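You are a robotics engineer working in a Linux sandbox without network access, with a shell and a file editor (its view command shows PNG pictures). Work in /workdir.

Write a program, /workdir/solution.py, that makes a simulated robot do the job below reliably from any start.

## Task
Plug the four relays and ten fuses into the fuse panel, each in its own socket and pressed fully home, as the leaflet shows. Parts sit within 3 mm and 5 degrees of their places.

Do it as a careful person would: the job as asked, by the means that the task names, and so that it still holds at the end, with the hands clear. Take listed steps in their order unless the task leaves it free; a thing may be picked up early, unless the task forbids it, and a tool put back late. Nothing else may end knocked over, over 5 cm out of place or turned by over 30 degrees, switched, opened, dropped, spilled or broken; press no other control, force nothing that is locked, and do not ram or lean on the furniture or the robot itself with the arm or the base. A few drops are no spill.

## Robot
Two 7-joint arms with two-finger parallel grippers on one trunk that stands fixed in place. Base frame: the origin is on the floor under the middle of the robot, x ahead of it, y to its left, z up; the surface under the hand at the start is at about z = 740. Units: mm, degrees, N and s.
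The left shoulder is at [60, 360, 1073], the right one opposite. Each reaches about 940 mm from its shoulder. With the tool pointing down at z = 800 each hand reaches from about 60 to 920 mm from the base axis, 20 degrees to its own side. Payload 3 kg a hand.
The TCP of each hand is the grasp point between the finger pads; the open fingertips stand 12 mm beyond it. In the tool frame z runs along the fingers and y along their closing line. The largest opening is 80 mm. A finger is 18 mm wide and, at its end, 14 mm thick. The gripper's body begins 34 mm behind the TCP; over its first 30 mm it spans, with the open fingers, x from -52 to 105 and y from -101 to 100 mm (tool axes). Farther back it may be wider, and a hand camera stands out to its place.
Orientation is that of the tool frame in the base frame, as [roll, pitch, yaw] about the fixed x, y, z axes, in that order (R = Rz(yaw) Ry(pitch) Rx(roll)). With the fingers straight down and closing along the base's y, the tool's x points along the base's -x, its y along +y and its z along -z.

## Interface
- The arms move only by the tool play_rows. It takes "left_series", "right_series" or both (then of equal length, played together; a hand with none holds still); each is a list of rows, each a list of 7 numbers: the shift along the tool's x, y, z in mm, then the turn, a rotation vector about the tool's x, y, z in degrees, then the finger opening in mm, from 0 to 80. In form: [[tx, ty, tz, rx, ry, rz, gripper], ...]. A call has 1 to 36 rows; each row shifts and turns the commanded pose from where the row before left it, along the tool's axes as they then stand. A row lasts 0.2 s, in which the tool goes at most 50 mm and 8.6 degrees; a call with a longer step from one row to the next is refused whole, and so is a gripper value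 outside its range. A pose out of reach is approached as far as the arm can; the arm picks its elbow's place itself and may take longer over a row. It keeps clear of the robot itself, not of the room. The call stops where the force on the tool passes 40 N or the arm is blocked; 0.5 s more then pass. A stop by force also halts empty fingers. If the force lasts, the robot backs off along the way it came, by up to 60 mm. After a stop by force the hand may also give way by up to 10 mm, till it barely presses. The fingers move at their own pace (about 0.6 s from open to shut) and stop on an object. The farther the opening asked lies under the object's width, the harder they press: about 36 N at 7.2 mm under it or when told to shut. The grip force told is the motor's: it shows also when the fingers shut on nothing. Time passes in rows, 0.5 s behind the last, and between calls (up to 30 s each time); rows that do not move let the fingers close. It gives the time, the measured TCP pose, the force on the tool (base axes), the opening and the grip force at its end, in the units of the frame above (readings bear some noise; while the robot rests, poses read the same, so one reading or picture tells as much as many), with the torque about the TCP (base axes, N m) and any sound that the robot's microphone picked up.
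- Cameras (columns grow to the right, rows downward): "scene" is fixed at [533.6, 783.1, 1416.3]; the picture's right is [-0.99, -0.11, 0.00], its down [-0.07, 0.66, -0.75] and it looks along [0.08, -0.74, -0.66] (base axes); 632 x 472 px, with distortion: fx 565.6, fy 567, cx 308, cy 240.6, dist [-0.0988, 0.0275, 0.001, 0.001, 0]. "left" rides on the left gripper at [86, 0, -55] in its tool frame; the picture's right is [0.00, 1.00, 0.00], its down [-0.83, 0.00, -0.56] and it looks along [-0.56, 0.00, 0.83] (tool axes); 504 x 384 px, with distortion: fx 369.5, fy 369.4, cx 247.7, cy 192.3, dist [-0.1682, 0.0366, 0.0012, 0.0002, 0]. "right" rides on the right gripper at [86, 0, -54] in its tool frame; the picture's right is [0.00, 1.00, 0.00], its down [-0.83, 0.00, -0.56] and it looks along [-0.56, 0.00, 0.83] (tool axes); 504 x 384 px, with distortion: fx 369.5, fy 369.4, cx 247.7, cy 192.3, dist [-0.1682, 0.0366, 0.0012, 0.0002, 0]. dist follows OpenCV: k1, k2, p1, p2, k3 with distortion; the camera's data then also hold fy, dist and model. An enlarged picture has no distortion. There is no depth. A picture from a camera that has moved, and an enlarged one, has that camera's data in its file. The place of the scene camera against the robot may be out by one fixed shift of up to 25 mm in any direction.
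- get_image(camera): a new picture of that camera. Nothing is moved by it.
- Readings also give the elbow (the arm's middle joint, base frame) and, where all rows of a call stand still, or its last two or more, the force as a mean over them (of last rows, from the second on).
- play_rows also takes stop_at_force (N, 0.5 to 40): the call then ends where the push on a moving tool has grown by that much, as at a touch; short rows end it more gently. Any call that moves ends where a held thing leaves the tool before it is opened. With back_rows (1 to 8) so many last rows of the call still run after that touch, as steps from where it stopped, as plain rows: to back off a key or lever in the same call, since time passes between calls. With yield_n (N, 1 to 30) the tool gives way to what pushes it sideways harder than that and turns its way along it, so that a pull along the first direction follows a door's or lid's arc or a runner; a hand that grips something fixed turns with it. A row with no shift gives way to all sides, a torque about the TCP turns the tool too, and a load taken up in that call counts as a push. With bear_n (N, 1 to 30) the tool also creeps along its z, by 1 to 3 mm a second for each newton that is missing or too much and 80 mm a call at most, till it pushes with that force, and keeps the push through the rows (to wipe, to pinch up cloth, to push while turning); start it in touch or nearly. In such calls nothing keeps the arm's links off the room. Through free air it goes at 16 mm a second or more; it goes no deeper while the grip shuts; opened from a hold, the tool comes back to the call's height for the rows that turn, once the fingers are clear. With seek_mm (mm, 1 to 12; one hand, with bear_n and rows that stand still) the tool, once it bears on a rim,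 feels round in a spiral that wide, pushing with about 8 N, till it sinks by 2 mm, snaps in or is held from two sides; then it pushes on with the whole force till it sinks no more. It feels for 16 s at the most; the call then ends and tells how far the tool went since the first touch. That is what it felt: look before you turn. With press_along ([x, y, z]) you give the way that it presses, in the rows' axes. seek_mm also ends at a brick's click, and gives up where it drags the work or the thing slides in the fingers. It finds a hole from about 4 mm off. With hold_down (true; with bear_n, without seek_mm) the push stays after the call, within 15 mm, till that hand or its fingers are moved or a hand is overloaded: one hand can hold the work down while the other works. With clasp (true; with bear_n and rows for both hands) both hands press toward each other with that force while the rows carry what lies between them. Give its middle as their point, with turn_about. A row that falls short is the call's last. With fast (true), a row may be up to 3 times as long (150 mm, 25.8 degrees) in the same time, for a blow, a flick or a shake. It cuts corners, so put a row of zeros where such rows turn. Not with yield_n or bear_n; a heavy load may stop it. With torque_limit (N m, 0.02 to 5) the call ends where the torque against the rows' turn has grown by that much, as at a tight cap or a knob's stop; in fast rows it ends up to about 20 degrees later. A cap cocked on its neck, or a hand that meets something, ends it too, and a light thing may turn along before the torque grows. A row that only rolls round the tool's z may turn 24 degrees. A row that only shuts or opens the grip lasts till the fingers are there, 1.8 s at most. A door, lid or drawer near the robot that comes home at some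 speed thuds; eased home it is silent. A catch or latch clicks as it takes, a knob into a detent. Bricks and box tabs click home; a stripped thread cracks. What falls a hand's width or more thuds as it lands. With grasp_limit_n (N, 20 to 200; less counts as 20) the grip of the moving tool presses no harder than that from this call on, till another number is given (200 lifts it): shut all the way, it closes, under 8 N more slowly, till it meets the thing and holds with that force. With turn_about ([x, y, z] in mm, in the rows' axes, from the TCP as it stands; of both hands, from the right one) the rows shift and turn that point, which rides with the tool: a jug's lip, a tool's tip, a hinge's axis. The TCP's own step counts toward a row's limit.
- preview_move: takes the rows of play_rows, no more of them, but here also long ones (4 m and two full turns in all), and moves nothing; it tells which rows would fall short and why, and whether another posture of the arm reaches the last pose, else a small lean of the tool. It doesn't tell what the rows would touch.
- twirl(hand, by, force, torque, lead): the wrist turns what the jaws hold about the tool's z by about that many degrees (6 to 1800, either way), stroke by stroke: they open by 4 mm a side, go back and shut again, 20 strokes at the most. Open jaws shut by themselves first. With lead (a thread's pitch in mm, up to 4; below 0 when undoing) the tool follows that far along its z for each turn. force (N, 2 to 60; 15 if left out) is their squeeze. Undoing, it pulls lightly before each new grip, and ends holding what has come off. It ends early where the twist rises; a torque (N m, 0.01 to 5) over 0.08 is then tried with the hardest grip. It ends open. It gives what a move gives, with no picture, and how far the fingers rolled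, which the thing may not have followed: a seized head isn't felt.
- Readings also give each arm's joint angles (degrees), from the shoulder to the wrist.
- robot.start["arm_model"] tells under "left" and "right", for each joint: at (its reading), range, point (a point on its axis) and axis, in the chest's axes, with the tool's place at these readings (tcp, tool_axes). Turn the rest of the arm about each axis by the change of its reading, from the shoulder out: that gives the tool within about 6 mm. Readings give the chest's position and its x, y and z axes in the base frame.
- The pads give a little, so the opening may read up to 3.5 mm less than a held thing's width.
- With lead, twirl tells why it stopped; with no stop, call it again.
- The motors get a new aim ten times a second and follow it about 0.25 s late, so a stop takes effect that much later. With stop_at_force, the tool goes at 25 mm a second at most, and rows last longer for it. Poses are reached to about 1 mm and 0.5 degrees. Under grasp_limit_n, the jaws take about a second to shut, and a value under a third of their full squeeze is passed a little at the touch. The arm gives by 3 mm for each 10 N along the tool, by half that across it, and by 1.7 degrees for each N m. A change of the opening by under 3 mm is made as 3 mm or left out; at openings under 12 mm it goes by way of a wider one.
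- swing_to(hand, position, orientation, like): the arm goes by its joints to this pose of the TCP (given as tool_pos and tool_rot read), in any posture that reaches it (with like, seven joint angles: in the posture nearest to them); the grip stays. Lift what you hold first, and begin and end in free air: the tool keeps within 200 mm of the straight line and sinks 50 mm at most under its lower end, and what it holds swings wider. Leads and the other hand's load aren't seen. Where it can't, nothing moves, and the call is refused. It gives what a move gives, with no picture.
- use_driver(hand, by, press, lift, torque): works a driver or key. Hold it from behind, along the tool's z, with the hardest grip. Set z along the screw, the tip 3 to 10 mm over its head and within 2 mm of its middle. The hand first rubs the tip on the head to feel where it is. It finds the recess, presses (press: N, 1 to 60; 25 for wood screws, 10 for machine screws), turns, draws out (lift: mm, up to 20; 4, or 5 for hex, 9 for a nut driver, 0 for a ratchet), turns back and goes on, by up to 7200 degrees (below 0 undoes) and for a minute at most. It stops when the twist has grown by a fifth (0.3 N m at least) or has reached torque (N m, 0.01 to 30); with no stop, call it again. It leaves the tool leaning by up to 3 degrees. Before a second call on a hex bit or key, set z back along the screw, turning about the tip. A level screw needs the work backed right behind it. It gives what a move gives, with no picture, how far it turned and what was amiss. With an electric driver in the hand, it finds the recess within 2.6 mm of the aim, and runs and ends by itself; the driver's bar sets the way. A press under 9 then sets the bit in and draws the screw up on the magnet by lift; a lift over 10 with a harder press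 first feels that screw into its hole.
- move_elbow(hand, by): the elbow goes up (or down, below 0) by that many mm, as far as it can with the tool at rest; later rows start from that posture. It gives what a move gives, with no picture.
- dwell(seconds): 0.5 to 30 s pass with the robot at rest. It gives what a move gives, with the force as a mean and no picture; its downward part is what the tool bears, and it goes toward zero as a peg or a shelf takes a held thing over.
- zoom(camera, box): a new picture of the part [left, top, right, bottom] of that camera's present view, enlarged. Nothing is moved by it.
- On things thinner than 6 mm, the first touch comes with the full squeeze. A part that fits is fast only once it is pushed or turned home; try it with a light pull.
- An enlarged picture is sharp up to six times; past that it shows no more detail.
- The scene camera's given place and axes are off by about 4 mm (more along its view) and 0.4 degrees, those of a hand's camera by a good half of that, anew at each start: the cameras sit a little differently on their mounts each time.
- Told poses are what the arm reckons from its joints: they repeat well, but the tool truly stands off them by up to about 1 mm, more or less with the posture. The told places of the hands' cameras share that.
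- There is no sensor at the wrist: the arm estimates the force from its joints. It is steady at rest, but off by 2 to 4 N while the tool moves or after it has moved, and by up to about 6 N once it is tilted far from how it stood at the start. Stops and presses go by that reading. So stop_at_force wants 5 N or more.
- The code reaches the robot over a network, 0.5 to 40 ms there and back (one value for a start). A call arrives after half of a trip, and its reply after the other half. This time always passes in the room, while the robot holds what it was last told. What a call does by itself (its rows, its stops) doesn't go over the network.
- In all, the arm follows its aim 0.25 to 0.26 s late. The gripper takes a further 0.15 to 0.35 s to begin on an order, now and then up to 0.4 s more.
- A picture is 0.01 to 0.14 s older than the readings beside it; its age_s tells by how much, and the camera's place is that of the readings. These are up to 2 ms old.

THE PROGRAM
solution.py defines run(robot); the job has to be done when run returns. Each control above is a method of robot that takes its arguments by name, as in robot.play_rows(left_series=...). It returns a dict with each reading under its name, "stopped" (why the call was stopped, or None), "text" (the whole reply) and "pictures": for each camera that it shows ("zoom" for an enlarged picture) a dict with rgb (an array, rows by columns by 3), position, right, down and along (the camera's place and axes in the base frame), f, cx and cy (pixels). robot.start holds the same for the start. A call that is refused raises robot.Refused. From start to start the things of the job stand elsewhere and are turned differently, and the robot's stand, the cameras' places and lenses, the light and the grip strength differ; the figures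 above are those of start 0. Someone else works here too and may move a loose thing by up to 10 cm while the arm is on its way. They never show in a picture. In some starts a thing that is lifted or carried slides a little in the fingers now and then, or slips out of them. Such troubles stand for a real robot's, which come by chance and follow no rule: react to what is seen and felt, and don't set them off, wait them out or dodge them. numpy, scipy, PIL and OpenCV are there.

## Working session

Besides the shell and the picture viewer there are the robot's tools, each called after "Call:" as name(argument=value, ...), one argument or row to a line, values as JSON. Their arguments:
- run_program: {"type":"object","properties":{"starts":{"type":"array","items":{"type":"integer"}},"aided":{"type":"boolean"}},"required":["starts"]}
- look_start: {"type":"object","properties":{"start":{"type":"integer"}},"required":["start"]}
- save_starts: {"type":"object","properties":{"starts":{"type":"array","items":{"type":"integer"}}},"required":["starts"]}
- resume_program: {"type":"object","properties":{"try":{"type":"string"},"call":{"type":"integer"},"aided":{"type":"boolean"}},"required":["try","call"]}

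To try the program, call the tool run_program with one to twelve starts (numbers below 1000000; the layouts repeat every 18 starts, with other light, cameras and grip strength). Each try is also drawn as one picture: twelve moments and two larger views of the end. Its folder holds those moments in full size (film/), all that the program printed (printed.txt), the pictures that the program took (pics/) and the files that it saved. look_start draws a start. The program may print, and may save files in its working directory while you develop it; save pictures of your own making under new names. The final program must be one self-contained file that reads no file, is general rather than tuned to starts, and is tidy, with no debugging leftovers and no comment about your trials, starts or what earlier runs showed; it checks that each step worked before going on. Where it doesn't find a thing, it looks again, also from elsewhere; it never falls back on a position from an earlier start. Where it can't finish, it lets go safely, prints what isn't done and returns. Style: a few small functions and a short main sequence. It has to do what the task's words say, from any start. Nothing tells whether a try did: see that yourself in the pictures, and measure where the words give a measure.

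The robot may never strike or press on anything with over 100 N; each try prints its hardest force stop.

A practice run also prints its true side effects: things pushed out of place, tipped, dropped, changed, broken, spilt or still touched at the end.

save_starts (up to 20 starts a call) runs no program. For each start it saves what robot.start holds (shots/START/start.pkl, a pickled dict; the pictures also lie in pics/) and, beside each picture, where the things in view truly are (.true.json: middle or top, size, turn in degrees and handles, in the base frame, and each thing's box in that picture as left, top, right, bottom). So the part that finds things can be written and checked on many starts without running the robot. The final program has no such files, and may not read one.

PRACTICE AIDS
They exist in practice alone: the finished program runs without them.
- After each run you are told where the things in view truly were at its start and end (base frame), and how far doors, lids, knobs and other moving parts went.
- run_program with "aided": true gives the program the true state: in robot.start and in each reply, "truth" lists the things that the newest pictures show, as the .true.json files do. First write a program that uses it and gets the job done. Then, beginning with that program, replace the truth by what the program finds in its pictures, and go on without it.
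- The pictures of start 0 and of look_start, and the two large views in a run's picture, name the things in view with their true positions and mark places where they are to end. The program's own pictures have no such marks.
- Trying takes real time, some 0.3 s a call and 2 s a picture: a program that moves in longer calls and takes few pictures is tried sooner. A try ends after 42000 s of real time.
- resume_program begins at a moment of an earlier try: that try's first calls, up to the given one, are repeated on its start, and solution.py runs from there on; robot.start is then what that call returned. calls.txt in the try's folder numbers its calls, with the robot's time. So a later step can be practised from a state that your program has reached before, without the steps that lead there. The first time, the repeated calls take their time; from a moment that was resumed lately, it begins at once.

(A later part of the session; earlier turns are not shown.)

```bash
cd /workdir; cat src/c_see.py src/d_locate.py
```

```text
# ---------------------------------------------------------------- pictures and model fitting

# Colours as log(red / green) and log(green / blue); greys as log brightness against the table's wood.
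HUES = {"wood": (0.12, 0.19), "green": (-0.78, 0.62), "yellow": (0.15, 1.25), "blue": (-0.65, -0.54),
        "orange": (0.59, 1.05), "red": (1.2, 0.14), "brown": (0.43, 0.42), "purple": (0.46, -0.69)}
GREYS = {"black": (-3, -0.15), "grey": (-0.65, 0.45), "metal": (-0.55, 3), "white": (-0.3, 3)}


class View:
    """An undistorted picture of a hand's camera, with the poses of camera and tool."""

    def __init__(self, picture, arm):
        self.rgb, self.f = picture["rgb"], picture["f"]
        self.centre = np.array([picture["cx"], picture["cy"]]) - 0.5
        self.tool, self.pose = arm.pose, arm.pose @ arm.lens
        self.fingers = placed(self.tool, finger_boxes(arm.width))
        self.tone = np.log(cv2.GaussianBlur(self.rgb.astype(np.float32), (0, 0), 0.8) + 25)
        logs = np.log(cv2.GaussianBlur(self.rgb.astype(np.float32), (0, 0), 0.7) + 12)
        self.chroma, self.light, self.cast = -np.diff(logs, axis=2), logs.mean(2), arm.cast

    @property
    def eye(self):
        return self.pose[:3, 3]

    def nudged(self, pixels):
        other = copy.copy(self)
        other.centre = self.centre + pixels
        return other

    def project(self, points):
        local = (points - self.eye) @ self.pose[:3, :3]
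        return self.centre + self.f * local[..., :2] / np.maximum(local[..., 2:], 1)

    def on_level(self, pixels, z):
        """Where the pixels' rays meet a level plane."""
        rays = ((pixels - self.centre) / self.f) @ self.pose[:3, :2].T + self.pose[:3, 2]
        return self.eye + rays * ((z - self.eye[2]) / np.minimum(rays[..., 2:], -1e-3))

    def scale(self, point):
        """Pixels for a millimetre at that point."""
        return self.f / max((point - self.eye) @ self.pose[:3, 2], 1)

    def inside(self, pixels, margin=3):
        return ((pixels > margin) & (pixels < np.array(self.rgb.shape[1::-1]) - 1 - margin)).all(-1)

    def sees(self, points, blockers):
        return self.inside(self.project(points)) & ~hidden(points, self.eye, blockers + self.fingers)

    def normals(self, points, ways):
        along = unit(self.project(points + 0.1 * ways) - self.project(points))
        return along[:, ::-1] * [-1, 1]


def likeness(view, colour):
    """For each pixel, from 0 to 1, how much it looks like that colour."""
    chroma = view.chroma - view.cast.astype(np.float32)
    if colour in HUES:
        hue = np.float32(HUES[colour])
        depth = np.clip(chroma @ hue / (hue @ hue), *((0.9, 1.1) if colour == "wood" else (0.75, 1.6)))[..., None]
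        return np.exp(-(norm(chroma - depth * hue, axis=2) / (0.07 + 0.16 * norm(hue) * depth[..., 0])) ** 4)
    wood = likeness(view, "wood") > 0.5
    light = view.light - (np.median(view.light[wood]) if wood.mean() > 0.05 else 5.2)
    plain = np.clip(2.2 - 13 * (chroma @ unit(np.float32(HUES["wood"]))), 0, 1) * (norm(chroma, axis=2) < 0.3)
    low, high = GREYS[colour]
    return plain * np.clip(np.minimum(light - low, high - light) / 0.2 + 0.5, 0, 1)


def camera_pose(picture):
    pose = shift(*picture["position"])
    pose[:3, :3] = Rotation.from_matrix(np.c_[picture["right"], picture["down"], picture["along"]]).as_matrix()
    return pose


def sample(image, pixels):
    pixels = np.ascontiguousarray(pixels, np.float32)
    return cv2.remap(image, pixels, None, cv2.INTER_LINEAR, borderMode=cv2.BORDER_REPLICATE)


Match = namedtuple("Match", "view points normals pixels weights")


def match_lines(view, points, normals, reach, ridge):
    """Search across model lines for the picture's bright lines (ridge) or edges."""
    pixels, count = view.project(points), int(max(reach, 2) * 2) + 5
    steps = np.arange(-count, count + 1) * 0.5
    profile = sample(view.tone, pixels[:, None] + steps[:, None] * normals[:, None])
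    if ridge:
        line = gaussian_filter1d(profile.mean(2), max(1.0, 0.5 * view.scale(points.mean(0))), axis=1)
        strength = line - np.percentile(line, 20, axis=1, keepdims=True)
    else:
        profile = np.exp(profile)
        strength = 4 * norm(gaussian_filter1d(profile / profile.mean(1, keepdims=True), 1.0, axis=1, order=1), axis=2)
    peaks = (strength[:, 1:-1] >= strength[:, :-2]) & (strength[:, 1:-1] > strength[:, 2:])
    appeal = peaks * np.sqrt(np.abs(strength[:, 1:-1])) * np.exp(-0.7 * (steps[1:-1] / max(reach, 2)) ** 2)
    rows, best = np.arange(len(points)), appeal.argmax(1) + 1
    before, top, after = (strength[rows, best + k] for k in (-1, 0, 1))
    found = steps[best] + np.clip(0.25 * (after - before) / (2 * top - before - after + 1e-6), -0.25, 0.25)
    weights = np.clip((top - 0.04) / 0.12, 0, 1) * peaks.any(1)
    return Match(view, points, normals, pixels + found[:, None] * normals, weights)


def misses(match):
    """How many pixels each matched model point lies off its line in the picture."""
    return ((match.pixels - match.view.project(match.points)) * match.normals).sum(1)


def best_step(matches, pivot, slack, gone, tolerance):
    """The twist about the pivot, and each view's nudge, that fit the matches best; slack bounds gone plus step."""
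    rows, errors, weights = [], [], []
    for k, m in enumerate(matches):
        if m:
            pull = np.stack([((m.view.project(m.points + 0.01 * e) - m.view.project(m.points)) * m.normals).sum(1)
                             for e in np.eye(3)], 1) / 0.01
            nudge = np.kron(np.eye(len(matches))[k], m.normals * m.view.scale(pivot))
            grain = max(tolerance * m.view.scale(pivot), 0.4)
            rows.append(np.hstack([pull, np.radians(np.cross(m.points - pivot, pull)), nudge]) / grain)
            errors.append(misses(m) / grain)
            weights.append(m.weights)
    rows, errors, weights = np.vstack(rows), np.concatenate(errors), np.concatenate(weights)
    step, stiffness = np.zeros(len(slack)), 1 / np.square(slack)
    for _ in range(5):
        weighted = rows.T * weights / (1 + (errors - rows @ step) ** 2)
        step = np.linalg.solve(weighted @ rows + np.diag(stiffness), weighted @ errors - stiffness * gone)
    return step


def fit(matcher, views, guess, pivot, reaches, slack):
    """Draw a pose to the views' lines over ever shorter reaches (mm). Several views may disagree a little."""
    slack = np.r_[slack, np.full(2 * len(views), 0.7 if len(views) > 1 else 1e-3)]
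    pose, gone = guess, np.zeros(len(slack))
    for reach in reaches + reaches[-1:]:
        here = apply(pose, pivot)
        matches = [matcher(view.nudged(by * view.scale(here)), pose, reach) for view, by in zip(views, gone[6:].reshape(-1, 2))]
        if not any(matches):
            break
        step = best_step(matches, here, slack, gone, reach / 4)
        pose, gone = shift(*here) @ twist(step) @ shift(*-here) @ pose, gone + step
    return pose, [m for m in matches if m]


def agreement(matches, tolerance):
    """The share of the visible model points that have a line of the picture within so many mm."""
    hits = [m.weights * (np.abs(misses(m)) < max(1, tolerance * m.view.scale(m.points.mean(0)))) for m in matches]
    return np.concatenate(hits).mean() if hits else 0.0


def outline(shape, pose, view, blockers):
    """A part's visible edge points, their normals in the picture, and which are on its contour."""
    points = apply(pose, shape.edges[:, :3])
    one, two = shape.edges[:, 3:6] @ pose[:3, :3].T, shape.edges[:, 6:9] @ pose[:3, :3].T
    rays, ways = view.eye - points, np.cross(one, two)
    faces = ((one * rays).sum(1) > 0).astype(int) + ((two * rays).sum(1) > 0)
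    out = unit(np.cross(ways, rays))
    out *= np.sign((out * (one + two)).sum(1))[:, None]
    points = points + shape.edges[:, 9:] * np.where(faces[:, None] == 1, out, unit(one + two))
    keep = (faces == 1) | (faces == 2) & ~shape.metal
    keep[keep] = view.sees(points[keep], blockers)
    keep[keep] = ~hidden((points + (0.15 + shape.edges[:, 9:] / 2) * unit(one + two))[keep], view.eye, placed(pose, shape.boxes))
    normals = view.normals(points[keep], ways[keep])
    normals *= np.sign(((view.project(points + out) - view.project(points))[keep] * normals).sum(1) + 1e-9)[:, None]
    return points[keep], normals, (faces == 1)[keep], shape.metal[keep]


def fit_part(shape, views, guess, blockers, slack, reaches=(3, 3, 2, 2, 1.5, 1, 0.7, 0.5), pivot=None):
    """A part's pose by its contour, and the share of the contour that the views confirm."""
    def matcher(view, pose, reach):
        points, normals, contour, _ = outline(shape, pose, view, blockers)
        if contour.sum() >= 6:
            return match_lines(view, points[contour], normals[contour], reach * view.scale(pose[:3, 3]), False)

    pose, matches = fit(matcher, views, guess, shape.middle if pivot is None else pivot, reaches, slack)
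    return pose, agreement(matches, 0.4)


def fit_panel(view, guess, blockers, slack=(3, 3, 3, 0.3, 0.3, 1), reaches=(2, 2, 1.5, 1, 0.8)):
    """The panel's pose by its print, and how many of the print's points the view confirms."""
    def matcher(view, pose, reach):
        points = apply(pose, PRINT)
        seen = view.sees(points + 0.5 * UP, blockers)
        if seen.sum() >= 12:
            normals = view.normals(points[seen], PRINT_WAYS[seen] @ pose[:3, :3].T)
            return match_lines(view, points[seen], normals, reach * view.scale(points[seen].mean(0)), True)

    pose, matches = fit(matcher, [view], guess, apply(inv(guess), view.on_level(view.centre, guess[2, 3])), reaches, slack)
    return pose, agreement(matches, 0.5), sum(len(m.points) for m in matches)


def level_grid(centre, reach, step):
    """A square of points on the centre's level, indexed by x and y."""
    steps = np.arange(-reach, reach + step / 2, step)
    return centre + np.stack(np.meshgrid(steps, steps, [0.0], indexing="ij"), -1)[:, :, 0]


def best_places(image, grid, pattern, yaws, count):
    """The poses at which a pattern fits best on an image of the grid, with their scores."""
    size, places = len(pattern), []
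    image = np.pad(image.astype(np.float32), size // 2)
    for yaw in yaws:
        turned = cv2.warpAffine(pattern.astype(np.float32), cv2.getRotationMatrix2D((size // 2,) * 2, yaw, 1), (size, size))
        score = cv2.matchTemplate(image, turned, cv2.TM_CCORR) / pattern[pattern > 0].sum()
        peaks = np.argwhere((score == cv2.dilate(score, np.ones((7, 7)))) & (score >= 0.6 * score.max()))
        places += [(score[i, j], shift(*grid[i, j]) @ turn(z=yaw)) for i, j in peaks[:200]]
    return sorted(places, key=lambda place: -place[0])[:count]


def find_panel(view, z):
    """The panel's pose by its print, and how well that fits."""
    grid = level_grid(view.on_level(view.centre, z), 260, 1)
    grey = cv2.GaussianBlur(view.tone.mean(2), (0, 0), 0.3 * view.scale(grid[260, 260]))
    flat = sample(grey, view.project(grid))
    lines = np.minimum(cv2.morphologyEx(flat, cv2.MORPH_TOPHAT, np.ones((4, 4))), 0.15) * view.inside(view.project(grid))
    pattern = np.zeros((241, 241))
    pattern[tuple(np.round(PRINT[:, :2] + 120).astype(int).T)] = 1
    pattern = cv2.GaussianBlur(pattern, (0, 0), 1.3) - cv2.GaussianBlur(pattern, (0, 0), 3)
    tries = []
    for _, guess in best_places(lines, grid, pattern, np.arange(-30, 31, 2.0), 8):
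        pose, share, count = fit_panel(view, guess, [], (9, 9, 9, 0.3, 0.3, 5), (3, 3, 2, 2, 1.5, 1))
        tries.append((pose, share * min(1, count / (0.7 * len(PRINT)))))
    return max(tries, key=lambda found: found[1])


def find_fingers(view, opening):
    """Where the camera sees the point between its own fingers, by the seams of their dark tips (camera frame)."""
    seam = np.array([(8.55, opening / 2 + 9.55, z) for z in np.linspace(-3, 6, 10)]
                    + [(x, opening / 2 + 7.7, -6.1) for x in np.linspace(-5.5, 5.5, 10)])
    seam, best = np.vstack([seam, seam * [1, -1, 1]]), np.zeros(3)
    for step in (1.0, 0.4, 0.1):
        offsets = best + step * np.array(list(itertools.product(range(-8, 9), repeat=3)))
        contrast = sum(np.sign(out) * sample(view.tone.mean(2), view.project(apply(
            view.tool, seam + offsets[:, None] + out * np.sign(seam * [0, 1, 0])))) for out in (-1, -0.4, 0.4, 1))
        best = offsets[contrast.sum(1).argmax()]
    return apply(inv(view.pose) @ view.tool, best)


def calibrate(views, panel, fingers, lens):
    """The camera's true pose on the tool and the panel's pose, from the fingers and a panel of known height."""
    fits = [(view, *find_panel(view, panel[2, 3])) for view in views]
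    seen = [(view.tool, inv(view.pose) @ fit_panel(view, pose, [], (4, 4, 4, 1.5, 1.5, 1), (1.5, 1, 0.8, 0.6))[0])
            for view, pose, quality in fits if quality > 0.6]
    if len(seen) < 2:
        raise Trouble("the panel's print is not clear")

    def residuals(guess):
        camera, pose = lens @ twist(guess[:6]), panel @ twist(guess[6:])
        errors = [untwist(inv(pose) @ tool @ camera @ local) / [0.5, 0.5, 0.5, 0.1, 0.1, 0.1] for tool, local in seen]
        return np.concatenate(errors + [apply(camera, fingers) / 0.15,
                                        guess / [3, 3, 4, 0.3, 0.3, 0.3, 20, 20, 0.3, 0.02, 0.02, 5]])

    best = least_squares(residuals, np.zeros(12), loss="soft_l1").x
    return lens @ twist(best[:6]), panel @ twist(best[6:])

# ---------------------------------------------------------------- a part's pose from close pictures

class Clues:
    """Small maps of a view: edge strength in eight directions, then likeness to the part's colour and to metal."""

    PAD = 40

    def __init__(self, view, part, near, blockers, fineness):
        self.view, self.shape, self.blockers = view, part.shape, blockers
        self.zoom = min(1.0, fineness / view.scale(near))
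        down, right = np.gradient(self.shrunk(view.tone), axis=(0, 1))
        total = np.sqrt((down ** 2 + right ** 2).sum(2)) + 1e-6
        maps = []
        for angle in np.arange(8) * np.pi / 8:
            across = norm(right * np.cos(angle) + down * np.sin(angle), axis=2)
            maps.append(cv2.GaussianBlur(np.tanh(across / 0.06) * (across / total) ** 6, (0, 0), 0.6))
        maps += [self.shrunk(likeness(view, colour)) for colour in (part.colour, "metal")]
        self.maps = np.pad(np.float32(maps), [(0, 0), (self.PAD,) * 2, (self.PAD,) * 2])

    def shrunk(self, image):
        return cv2.resize(image, None, fx=self.zoom, fy=self.zoom, interpolation=cv2.INTER_AREA)

    def scores(self, pose, offsets):
        """How well the maps bear out the part at this pose, moved by each of the offsets."""
        points, normals, contour, metal = outline(self.shape, pose, self.view, self.blockers)
        middle = apply(pose, self.shape.middle)
        pixels, outward = self.view.project(points), normals * self.view.scale(middle)
        rim, pins = contour & ~metal, contour & metal
        ways = np.round(np.arctan2(normals[:, 1], normals[:, 0]) / (np.pi / 8)).astype(int) % 8
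        probes = [(rim, 0, ways, 1.0), (pins, 0, ways, 0.7), (~contour, 0, ways, 0.3), (rim, -1.2, 8, 0.6), (rim, 1.2, 8, -0.5),
                  (pins, -0.4, 9, 0.3), (pins, 1.0, 9, -0.3)]
        spots = np.vstack([(pixels + out * outward)[which] for which, out, _, _ in probes])
        layers = np.concatenate([np.broadcast_to(layer, len(pixels))[which] for which, _, layer, _ in probes])
        weights = np.concatenate([np.full(which.sum(), weight, np.float32) for which, _, _, weight in probes])
        moves = np.round((self.view.project(middle + offsets) - self.view.project(middle)) * self.zoom).astype(int)
        moves, back = np.unique(np.clip(moves, 9 - self.PAD, self.PAD - 9) @ [1, self.maps.shape[2]], return_inverse=True)
        x, y = (np.round((spots + 0.5) * self.zoom - 0.5).astype(int) + self.PAD).T
        cells = np.ravel_multi_index((layers, y, x), self.maps.shape, mode="clip")
        found = weights @ self.maps.take(cells[:, None] + moves, mode="clip") - 0.4 * weights[layers < 8].sum()
        return found[back] / self.shape.rim


def lying(shape):
    """The poses in which a part rests on the level z = 0 with its middle over the origin."""
    sides = [turn(y=90) @ turn(z=roll) for roll in (90, 0, 270, 180)[:4 // len(shape.turns)]]
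    turned = [rest @ shift(*-shape.middle) for rest in sides + [turn(x=180), np.eye(4)]]
    return [shift(z=-lowest(shape, rest)) @ rest for rest in turned]


def lowest(shape, pose):
    return min((b.pose[2, 3] - np.abs(b.pose[2, :3]) @ b.half) for b in placed(pose, shape.boxes))


def locate(part, views, foot, blockers):
    """The pose of a part that lies about the point foot, and how well the views bear it out."""
    shape = part.shape
    coarse = [Clues(view, part, foot, blockers, 1.2) for view in views]
    offsets = np.array(list(itertools.product(range(-10, 11), range(-10, 11), (0, 3, 6))))
    guesses = []
    for rest, yaw in itertools.product(lying(shape), range(0, 360, 9)):
        pose = shift(*foot) @ turn(z=yaw) @ rest
        scores = sum(clues.scores(pose, offsets) for clues in coarse) - 0.002 * offsets[:, 2]
        guesses.append((scores.max(), shift(*offsets[scores.argmax()]) @ pose))
    guesses.sort(key=lambda guess: -guess[0])
    fine = [Clues(view, part, foot, blockers, 2.5) for view in views]
    play = level_grid(np.zeros(3), 1.2, 0.4).reshape(-1, 3)

    def refined(guess, tilt):
        pose, share = fit_part(shape, views, guess, blockers, (3, 3, 1.5, tilt, tilt, 6))
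        leaning = np.abs(pose[2, :3]).max() < 0.999
        return np.mean([clues.scores(pose, play).max() for clues in fine]) - 0.06 * leaning, share, pose

    best = max((refined(guess, tilt) for _, guess in guesses[:6] for tilt in (0.02, 5)), key=lambda found: found[0])
    about = shift(*shape.middle)
    flipped = [refined(best[2] @ about @ turn(*flip) @ inv(about), tilt) for flip in [(0, 0, 0)] + shape.flips for tilt in (0.02, 5)]
    score, share, pose = max([best] + flipped, key=lambda found: found[0])
    return pose, score, share


def relocate(part, view, pose, blockers, reach, turns):
    """A part's pose by one view, on the level of an expected pose and within reach of it or of its turned twins."""
    middle = apply(pose, part.shape.middle)
    clues = Clues(view, part, middle, blockers, 25 / reach)
    offsets = level_grid(np.zeros(3), reach, reach / 25).reshape(-1, 3)
    guesses = []
    for rotation in turns:
        guess = shift(*middle) @ turn(*rotation) @ shift(*-middle) @ pose
        scores = clues.scores(guess, offsets) - 0.004 * norm(offsets, axis=1) - 0.002 * norm(rotation)
        guesses.append((scores.max(), shift(*offsets[scores.argmax()]) @ guess))
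    return max(guesses, key=lambda guess: guess[0])[::-1]
```

```bash
cd /workdir; cat src/f_arm.py src/g_plan.py
```

```text
# ---------------------------------------------------------------- the arms

def ball_grid(xs, ys, zs, radius):
    return np.array([(*p, radius) for p in itertools.product(xs, ys, zs)], float)


# Balls (x, y, z, radius) that fill the gripper's body, its block, its camera and the wrist.
HAND = np.vstack([ball_grid((-9, 9), np.linspace(-91, 91, 11), (-45, -60, -85), 11),
                  ball_grid((-46, -34), (-12, 0, 12), (-51, -63, -75), 7),
                  ball_grid((89,), (-6, 6), (-65,), 18), ball_grid((45, 65), (0,), (-85,), 14),
                  ball_grid((0,), (0,), (-135, -170), 46), ball_grid((0,), (-75, 75), (-120,), 28)])
FINGER = np.vstack([ball_grid((-7, -2.4, 2.4, 7), (2, 7, 12.4), (9, 4, -3), 2), ball_grid((-5, 0, 5), (2, 7, 12.4), (10,), 2),
                    ball_grid((-5, 5), (13,), (-11,), 5), ball_grid((-5, 5), (20,), (-20, -30), 6.5)])
SEEDS = np.array([[a, 25, -a / 3, 110, b, 60, c] for a, b in ((10, 0), (60, 20), (50, -125), (10, 120))
                  for c in (-160, -50, 70)], float)
HOME = np.array([-9, -28, 0, 140, 0, 68, -9], float)


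def finger_balls(opening):
    one = FINGER + [0, opening / 2, 0, 0]
    return np.vstack([one, one * [1, -1, 1, 1]])


def room(tools, balls, boxes):
    """For each tool pose, the least distance of the balls that ride with it from the boxes."""
    points = balls[:, :3] @ tools[:, :3, :3].transpose(0, 2, 1) + tools[:, None, :3, 3]
    return (gap(points, boxes) - balls[:, 3]).min(1)


class Arm:
    """An arm with gripper and camera: aim is its commanded pose, pose the measured one, hold that of a part in the tool frame."""

    def __init__(self, robot, hand):
        self.robot, self.hand, self.chain = robot, hand, Chain(robot.start, hand)
        self.side = 1 if hand == "left" else -1
        self.read(robot.start)
        self.aim, self.opening, self.hold = self.pose, 80.0, None
        self.optics = robot.start["pictures"][hand]
        self.lens, self.cast = inv(self.pose) @ camera_pose(self.optics), np.zeros(2)

    def read(self, reply):
        self.pose = shift(*reply[self.hand + "_tool_pos"])
        self.pose[:3, :3] = Rotation.from_euler("xyz", reply[self.hand + "_tool_rot"], degrees=True).as_matrix()
        self.joints = np.array(reply[self.hand + "_joint angles"])
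        self.force = np.array(reply[self.hand + "_contact_force"])
        self.width, self.stopped = reply[self.hand + "_grip_width"], reply["stopped"]
        self.heard = reply.get("heard")

    def rows(self, goal, step):
        """Rows that take the aim to the goal; the robot reads them in tenths."""
        start, change = self.aim, untwist(inv(self.aim) @ goal)
        count = max(1, int(np.ceil(max(norm(change[:3]) / step, norm(change[3:]) / min(8, step)))))
        for k in range(1, count + 1):
            row = np.round(untwist(inv(self.aim) @ start @ twist(change * k / count)), 1)
            self.aim = self.aim @ twist(row)
            yield [*row.tolist(), self.opening]

    def line(self, *goals, step=30.0, **options):
        """Straight moves through the goals; False where a force stopped them."""
        way = unit(goals[-1][:3, 3] - ((self.aim,) + goals)[-2][:3, 3])
        rows = [row for goal in goals for row in self.rows(goal, step)]
        for first in range(0, len(rows), 36):
            self.read(self.robot.play_rows(**{self.hand + "_series": rows[first:first + 36]}, **options))
            if self.stopped:
                self.aim = shift(*way * ((self.pose[:3, 3] - self.aim[:3, 3]) @ way)) @ self.aim
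                break
        off = untwist(inv(self.aim) @ self.pose)
        if norm(off[:3]) > 3 + 1.2 * norm(self.force) or norm(off[3:]) > 4 + 0.2 * norm(self.force):
            self.aim = self.pose
        return not self.stopped

    def grip(self, opening):
        self.opening = float(np.clip(opening, 0, 80))
        self.line(self.aim)

    def touch(self, goal, force=6.0, step=2.0):
        """Feel toward the goal; True where something was met."""
        return not self.line(goal, step=step, stop_at_force=force)

    def room(self, joints, boxes):
        """For each posture, the least distance of the arm's links and the gripper's body from the boxes."""
        points, _, tools = self.chain.forward(joints)
        links = np.stack([points[:, 3] + t * (points[:, 4] - points[:, 3]) for t in (0, 0.35, 0.7, 1)]
                         + [points[:, 6] - 110 * tools[:, :3, 2]], 1)
        arm = (gap(links, boxes) - [85, 70, 75, 90, 62]).min(1)
        return np.minimum(arm, room(tools, HAND, boxes))

    def postures(self, goals, boxes):
        """The easiest posture for each goal that keeps the arm off the boxes, and its cost."""
        seeds = np.vstack([SEEDS, self.joints])
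        joints, cost = self.chain.solve(np.repeat(goals, len(seeds), 0), np.tile(seeds, (len(goals), 1)))
        fine = np.isfinite(cost)
        if fine.any():
            cost[fine] += np.where(self.room(joints[fine], boxes) > 2, 0, np.inf)
        cost = (cost + np.abs(joints - self.joints).max(1) / 300).reshape(len(goals), -1)
        best = cost.argmin(1)
        return joints.reshape(len(goals), -1, 7)[np.arange(len(goals)), best], cost.min(1)

    def clear(self, start, end, boxes):
        """Whether the joints can go straight from one posture to the other."""
        joints = np.linspace(start, end, 8 + int(np.abs(end - start).max() / 3))
        tips = np.vstack([finger_balls(self.opening)[::3], [0, 0, 15, 22 * (self.hold is not None)]])
        free = np.minimum(self.room(joints, boxes), room(self.chain.forward(joints)[2], tips, boxes))
        return free.min() > min(25, free[[0, -1]].min() - 3)

    def route(self, joints, boxes):
        """The postures by way of which the arm gets to this one, rising where it has to."""
        ends = np.array([self.joints, joints])
        ways = [[]]
        for rise in (50, 120, 220):
            raised, cost = self.chain.solve(shift(-rise / 2, 0, rise) @ self.chain.forward(ends)[2], ends)
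            raised = list(raised[np.isfinite(cost)])
            ways += [[one] for one in raised] + [raised]
        for way in ways + [[HOME], raised[:1] + [HOME] + raised[1:]]:
            path = [self.joints, *way, joints]
            if all(self.clear(a, b, boxes) for a, b in zip(path, path[1:])):
                return path[1:]
        raise Trouble("no free way for the arm")

    def swing(self, joints, goal=None):
        """One move by the joints, in halves where the tool would stray far from a straight line."""
        tools = self.chain.forward(np.linspace(self.joints, joints, 9))[2]
        stray = tools[:, :3, 3] - np.linspace(tools[0, :3, 3], tools[-1, :3, 3], 9)
        if norm(stray, axis=1).max() > 140 or tools[:, 2, 3].min() < tools[[0, -1], 2, 3].min() - 30:
            self.swing((self.joints + joints) / 2)
            return self.swing(joints, goal)
        goal = tools[-1] if goal is None else goal
        angles = Rotation.from_matrix(goal[:3, :3]).as_euler("xyz", degrees=True)
        self.read(self.robot.swing_to(hand=self.hand, position=goal[:3, 3].tolist(), orientation=angles.tolist(),
                                      like=joints.tolist()))
        self.aim = self.pose if self.stopped else goal
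        if self.stopped:
            raise Trouble("the arm was stopped on its way")

    def travel(self, joints, boxes, goal=None):
        *way, last = self.route(joints, boxes)
        for posture in way:
            self.swing(posture)
        self.swing(last, goal)

    def go(self, goals, boxes, dislike=0.0):
        """Travel to the easiest of the goals and give its number."""
        joints, cost = self.postures(np.array(goals), boxes)
        best = np.argmin(cost + dislike)
        if not np.isfinite((cost + dislike)[best]):
            raise Trouble("out of reach")
        self.travel(joints[best], boxes, goals[best])
        return best

    def approach(self, start, end, boxes):
        """Travel to a pose in the posture that suits the end of the straight move from there."""
        joints, cost = self.postures(end[None], boxes)
        joints, more = self.chain.solve(start[None], joints, 20)
        if not np.isfinite(cost + more):
            raise Trouble("out of reach")
        self.travel(joints[0], boxes, start)

    def view_from_above(self, point, distance, boxes, yaws=(0, -45, 45, -90, 90, -135, 135, 180)):
        """Take the camera to where it looks down on the point past the boxes."""
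        choices = list(itertools.product(yaws, (30, 18, 6, -6)))
        goals = np.array([self.eye_on(point, distance, yaw, lean) for yaw, lean in choices])
        around = point + [(x, y, 0) for x in (-14, 0, 14) for y in (-14, 0, 14)]
        covered = np.array([hidden(around, (goal @ self.lens)[:3, 3], boxes).mean() for goal in goals])
        dislike = 6 * covered + (30 - np.array(choices)[:, 1]) / 30
        dislike[room(goals, finger_balls(self.opening), boxes) < 15] = np.inf
        self.go(goals, boxes, dislike)

    def eye_on(self, point, distance, yaw, lean):
        """The tool pose that has the point in the middle of the picture."""
        tool = hand_pose((0, 0, 0), yaw, lean)
        return shift(*(point - apply(tool @ self.lens, [0, 0, distance]))) @ tool

    def look(self, point=None, span=None):
        """A picture: the whole view, or a span of so many mm round a point."""
        size = np.array(self.optics["rgb"].shape[1::-1], float)
        middle, half = size / 2, size / 2
        if point is not None:
            local = apply(inv(self.pose @ self.lens), point)
            flat = local[:2] / max(local[2], 1)
            bend = 1 + self.optics["dist"][0] * flat @ flat + self.optics["dist"][1] * (flat @ flat) ** 2
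            half = half * np.clip(self.optics["f"] * span / max(local[2], 1) / size[1], 1 / 6, 1)
            middle = np.clip(self.optics["f"] * flat * bend + [self.optics["cx"], self.optics["cy"]], half, size - half)
        frame = np.round(np.r_[middle - half, middle + half]).astype(int).tolist()
        return View(self.robot.zoom(camera=self.hand, box=frame)["pictures"]["zoom"], self)


# ---------------------------------------------------------------- planning a part's way

Grasps = namedtuple("Grasps", "tools widths plays kinds costs")
Plan = namedtuple("Plan", "arm tool width play goal")
TIP_GAP = 0.7
TILTS = np.arange(-50, 90, 10)
SLIDES_AND_TILTS = np.array([shift(x) @ turn(y=tilt) @ shift(z=-3) for x in np.arange(-15, 16, 1.5) for tilt in TILTS])


def near(boxes, point, reach):
    return [b for b in boxes if gap(point, [b]) < reach]


def sinking(tools):
    """The direction across the closing line that points down most."""
    return unit(tools[..., :3, 1] * tools[..., 2:3, 1] - UP)


def moved(tools, by):
    tools = tools.copy()
    tools[..., :3, 3] += by
    return tools


def tip_level(tools, opening):
    """The height of the fingertips' lowest corner."""
    return tools[..., 2, 3] + 12 * tools[..., 2, 2] - np.abs(tools[..., 2, :2]) @ [9, opening / 2 + 14.5]


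def covered(tools, points):
    """For each tool pose, the share of the points that lie between the pads."""
    local = (points - tools[:, None, :3, 3]) @ tools[:, :3, :3]
    return np.clip(9.5 - np.abs(local[..., ::2] - [0, 3]), 0, 1).prod(2).mean(1)


def pad_grasps(shape, pose, axis, sign, askew):
    """Tool poses that close about along one axis of a part: with the width, their tilts and how well the pads hold."""
    size = np.array([shape.width, shape.thickness, shape.height])
    width = size[axis] + shape.pin * (axis == 2)
    level = shift(*apply(pose, shape.middle - UP * (width - size[axis]) / 2))
    level[:3, 1] = turn(z=askew)[:3, :3] @ pose[:3, axis] * sign
    level[:3, 2] = sinking(level)
    level[:3, 0] = np.cross(level[:3, 1], level[:3, 2])
    tools = level @ SLIDES_AND_TILTS
    short = np.maximum(lowest(shape, pose) + TIP_GAP - tip_level(tools, width + 6), 0) / -level[2, 2]
    tools = np.vstack([moved(tools, -level[:3, 2] * (short[:, None] + rise)) for rise in (0, 1.5, 3, 6)])
    face = [np.linspace(0.5 - long / 2, long / 2 - 0.5, 9) if k != axis else [0] for k, long in enumerate(size)]
    area = covered(tools, apply(pose, shape.middle + list(itertools.product(*face)))) * size.prod() / size[axis]
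    hold = area / min(0.7 * shape.height * shape.thickness, 220)
    if axis == 2:
        tips = [b.pose[:3, 3] + b.half * [t, t, -1] for b in shape.pins for t in np.linspace(-1, 1, 5)]
        hold = np.minimum(hold, 1.3 * covered(tools, apply(pose, tips)))
    return tools, width + 18 * np.sin(np.radians(abs(askew))), np.resize(TILTS, len(tools)), hold


def finger_room(tools, widths, plays, boxes):
    """How far the fingers, shut or open by their play, stay from the boxes just before they are at each pose."""
    least = np.full(len(tools), 2.6)
    for side, out, back in itertools.product((-1, 1), (widths / 2, widths / 2 + plays), (2, 12)):
        finger = moved(tools, tools[:, :3, 1] * side * np.reshape(out, (-1, 1)) - sinking(tools) * back)
        least = np.minimum(least, room(finger, FINGER * [1, side, 1, 1], boxes))
    return least


def grasps(shape, pose, boxes, askews=(0,)):
    """The grasps of a part that keep the hand off the boxes, the best first."""
    found = []
    for axis, sign, askew in itertools.product(np.flatnonzero(np.abs(pose[2, :3]) < 0.6), (1, -1), askews):
        tools, width, tilts, hold = pad_grasps(shape, pose, axis, sign, askew)
        left = hold > 0.35
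        left[left] = room(tools[left], HAND, near(boxes, pose[:3, 3], 200)) > 2
        weak = 3 * np.maximum(1 - hold, 0) - 0.1 * hold + (0, shape is not RELAY, 1.5)[axis] + abs(askew) / 10
        for play in (4.5, 2.5):
            numbers = np.flatnonzero(left)
            free = finger_room(tools[left], width, play, near(boxes, pose[:3, 3], 90))
            found += [(tools[k], width, play, 1000 * (2 * axis + (sign > 0)) + tilts[k], weak[k] + 1.5 * (2.6 - f) + (play < 4))
                      for k, f in zip(numbers, free) if f > 0.9]
            left[left] = free < 2.6
    return Grasps(*map(np.array, zip(*sorted(found, key=lambda grasp: grasp[-1])))) if found else None


def stages(shape, panel, boxes):
    """Poses along the panel's front edge, head outward, where a level hand has room to take the part again."""
    found = []
    for y in np.arange(-98, 99, 14):
        pose = panel @ shift(PANEL_EDGE + 5 + shape.height, y, shape.thickness / 2) @ turn(y=-90)
        level = panel @ hand_pose((PANEL_EDGE + 5, y, max(12, shape.thickness / 2)), 180, 80)
        corners = apply(pose, list(itertools.product((0, 9), np.linspace(-1, 1, 9) * shape.width / 2, (0, -shape.pin))))
        if gap(corners + 2 * UP, boxes).min() > 1.9:
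            cramped = room(np.array([level, moved(level, [-50, 0, 15])]), HAND, boxes).min() < 5
            found += [(pose @ turn(z=roll), 4 * cramped + abs(y + 56) / 100 + 4 * (shape is RELAY and roll != 90))
                      for roll in ((0, 90, 180, 270) if shape is RELAY else (90, 270))]
    return found


def firsts(kinds, wanted):
    """The numbers of the first wanted item of each kind."""
    return np.flatnonzero(wanted)[np.unique(kinds[wanted], return_index=True)[1]]


def pairings(options, pose, goals, boxes, suits):
    """For each kind of grasp, the best grasp and goal that fit together: (cost, the grasp's number, goal)."""
    pairs = {}
    for goal, cost in goals:
        ends = goal @ inv(pose) @ options.tools
        numbers = firsts(options.kinds, suits(ends))
        numbers = numbers[room(ends[numbers], HAND, near(boxes, goal[:3, 3], 200)) > 2.5]
        free = finger_room(ends[numbers], options.widths[numbers], 2.5, near(boxes, goal[:3, 3], 90))
        for k in numbers[free > 1]:
            slant = np.arccos(np.clip(-np.array([options.tools[k, 2, 2], ends[k, 2, 2]]), -1, 1))
            pair = cost + options.costs[k] + 0.5 * slant[0] + 2 * slant[1] + goal[2, 2] * max(ends[k, 1, 0], 0), k, goal
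            key = options.kinds[k], ends[k, 0, 0] + ends[k, 1, 0] > 0
            pairs[key] = min(pairs.get(key, pair), pair, key=lambda p: p[0])
    return sorted(pairs.values(), key=lambda p: p[0])


def reachable(arms, options, pose, pairs, boxes):
    """The cheapest of the pairs that an arm can carry out; the first arm is liked best."""
    for first in range(0, len(pairs), 24):
        costs, numbers, goals = map(np.array, zip(*pairs[first:first + 24]))
        used, back = np.unique(numbers, return_inverse=True)
        tools = np.vstack([goals @ inv(pose) @ options.tools[numbers], options.tools[used]])
        strains = np.array([arm.postures(tools, boxes)[1] for arm in arms])
        totals = costs + strains[:, :len(costs)] + strains[:, len(costs):][:, back] + [[0], [0.7]]
        if np.isfinite(totals).any():
            arm, best = np.unravel_index(totals.argmin(), totals.shape)
            k = numbers[best]
            return Plan(arms[arm], options.tools[k], options.widths[k], options.plays[k], goals[best])


def plan_way(arms, part, pose, panel, boxes):
    """How to take a part to its socket with its pins in the camera's sight, or else to the panel's edge."""
    options = grasps(part.shape, pose, boxes)
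    if options is None or options.costs[0] > 2.5:
        options = grasps(part.shape, pose, boxes, (0, -10, 10, -20, 20))
    if options is None:
        return None
    sockets = [(panel @ part.socket @ turn(z=angle), 0) for angle in part.shape.turns]
    for goals, suits in (
            (sockets, lambda ends: (ends[:, 2, 2] < -0.9) & (ends[:, 2, 0] < 0.1) & (tip_level(ends, 30) > panel[2, 3] + 2)),
            (stages(part.shape, panel, boxes), lambda ends: (ends[:, 2, 2] < -0.08) & (tip_level(ends, 30) > panel[2, 3]))):
        plan = reachable(arms, options, pose, pairings(options, pose, goals, boxes, suits), boxes)
        if plan:
            return plan


def plan_drag(arms, shape, pose, boxes):
    """An arm, its pose with shut fingertips on a part, and the way along which it can draw the part into the open."""
    middle, points = apply(pose, shape.middle), apply(pose, shape.edges[::5, :3])
    standing = [b for b in near(boxes, middle, 250) if b.pose[2, 3] + np.abs(b.pose[2, :3]) @ b.half > points[:, 2].min() + 2]
    ways = np.array([turn(z=angle)[:3, 0] * 55 for angle in range(0, 360, 15)])
    scrape = gap(points + np.linspace(0.1, 1, 10)[:, None, None, None] * ways[:, None], standing).min((0, 2))
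    costs = (np.maximum(min(gap(points, standing).min(), 2) - scrape, 0) - np.minimum(gap(middle + ways, standing), 60) / 20
             + np.maximum(np.abs(norm((middle + ways)[:, :2], axis=1) - 600) - 170, 0) / 15)
    choices = [(yaw, lean, x, y) for yaw in range(0, 360, 15) for y in (0, -9, 9)
               for lean, x in ((0, 0), (0, -6), (0, 6), (20, -8), (40, -8), (-20, 8))]
    tools = np.array([hand_pose((*middle[:2], points[:, 2].max()), yaw, lean) @ shift(-x, -y, -12) for yaw, lean, x, y in choices])
    dislike = np.abs(choices) @ [0, 1 / 40, 1 / 20, 1 / 10]
    for way in ways[np.argsort(costs)[:8]]:
        free = np.min([room(moved(tools, way * t), np.vstack([HAND, finger_balls(0)]), standing) for t in (0, 0.3, 0.6, 1)], 0)
        numbers = np.flatnonzero(free > 1.5)
        if len(numbers):
            totals = np.array([arm.postures(tools[numbers], boxes)[1] for arm in arms]) + dislike[numbers] + 3 / free[numbers]
            arm, best = np.unravel_index(totals.argmin(), totals.shape)
            if np.isfinite(totals.min()):
                return arms[arm], tools[numbers[best]], way
    raise Trouble("no hand gets at it")
```

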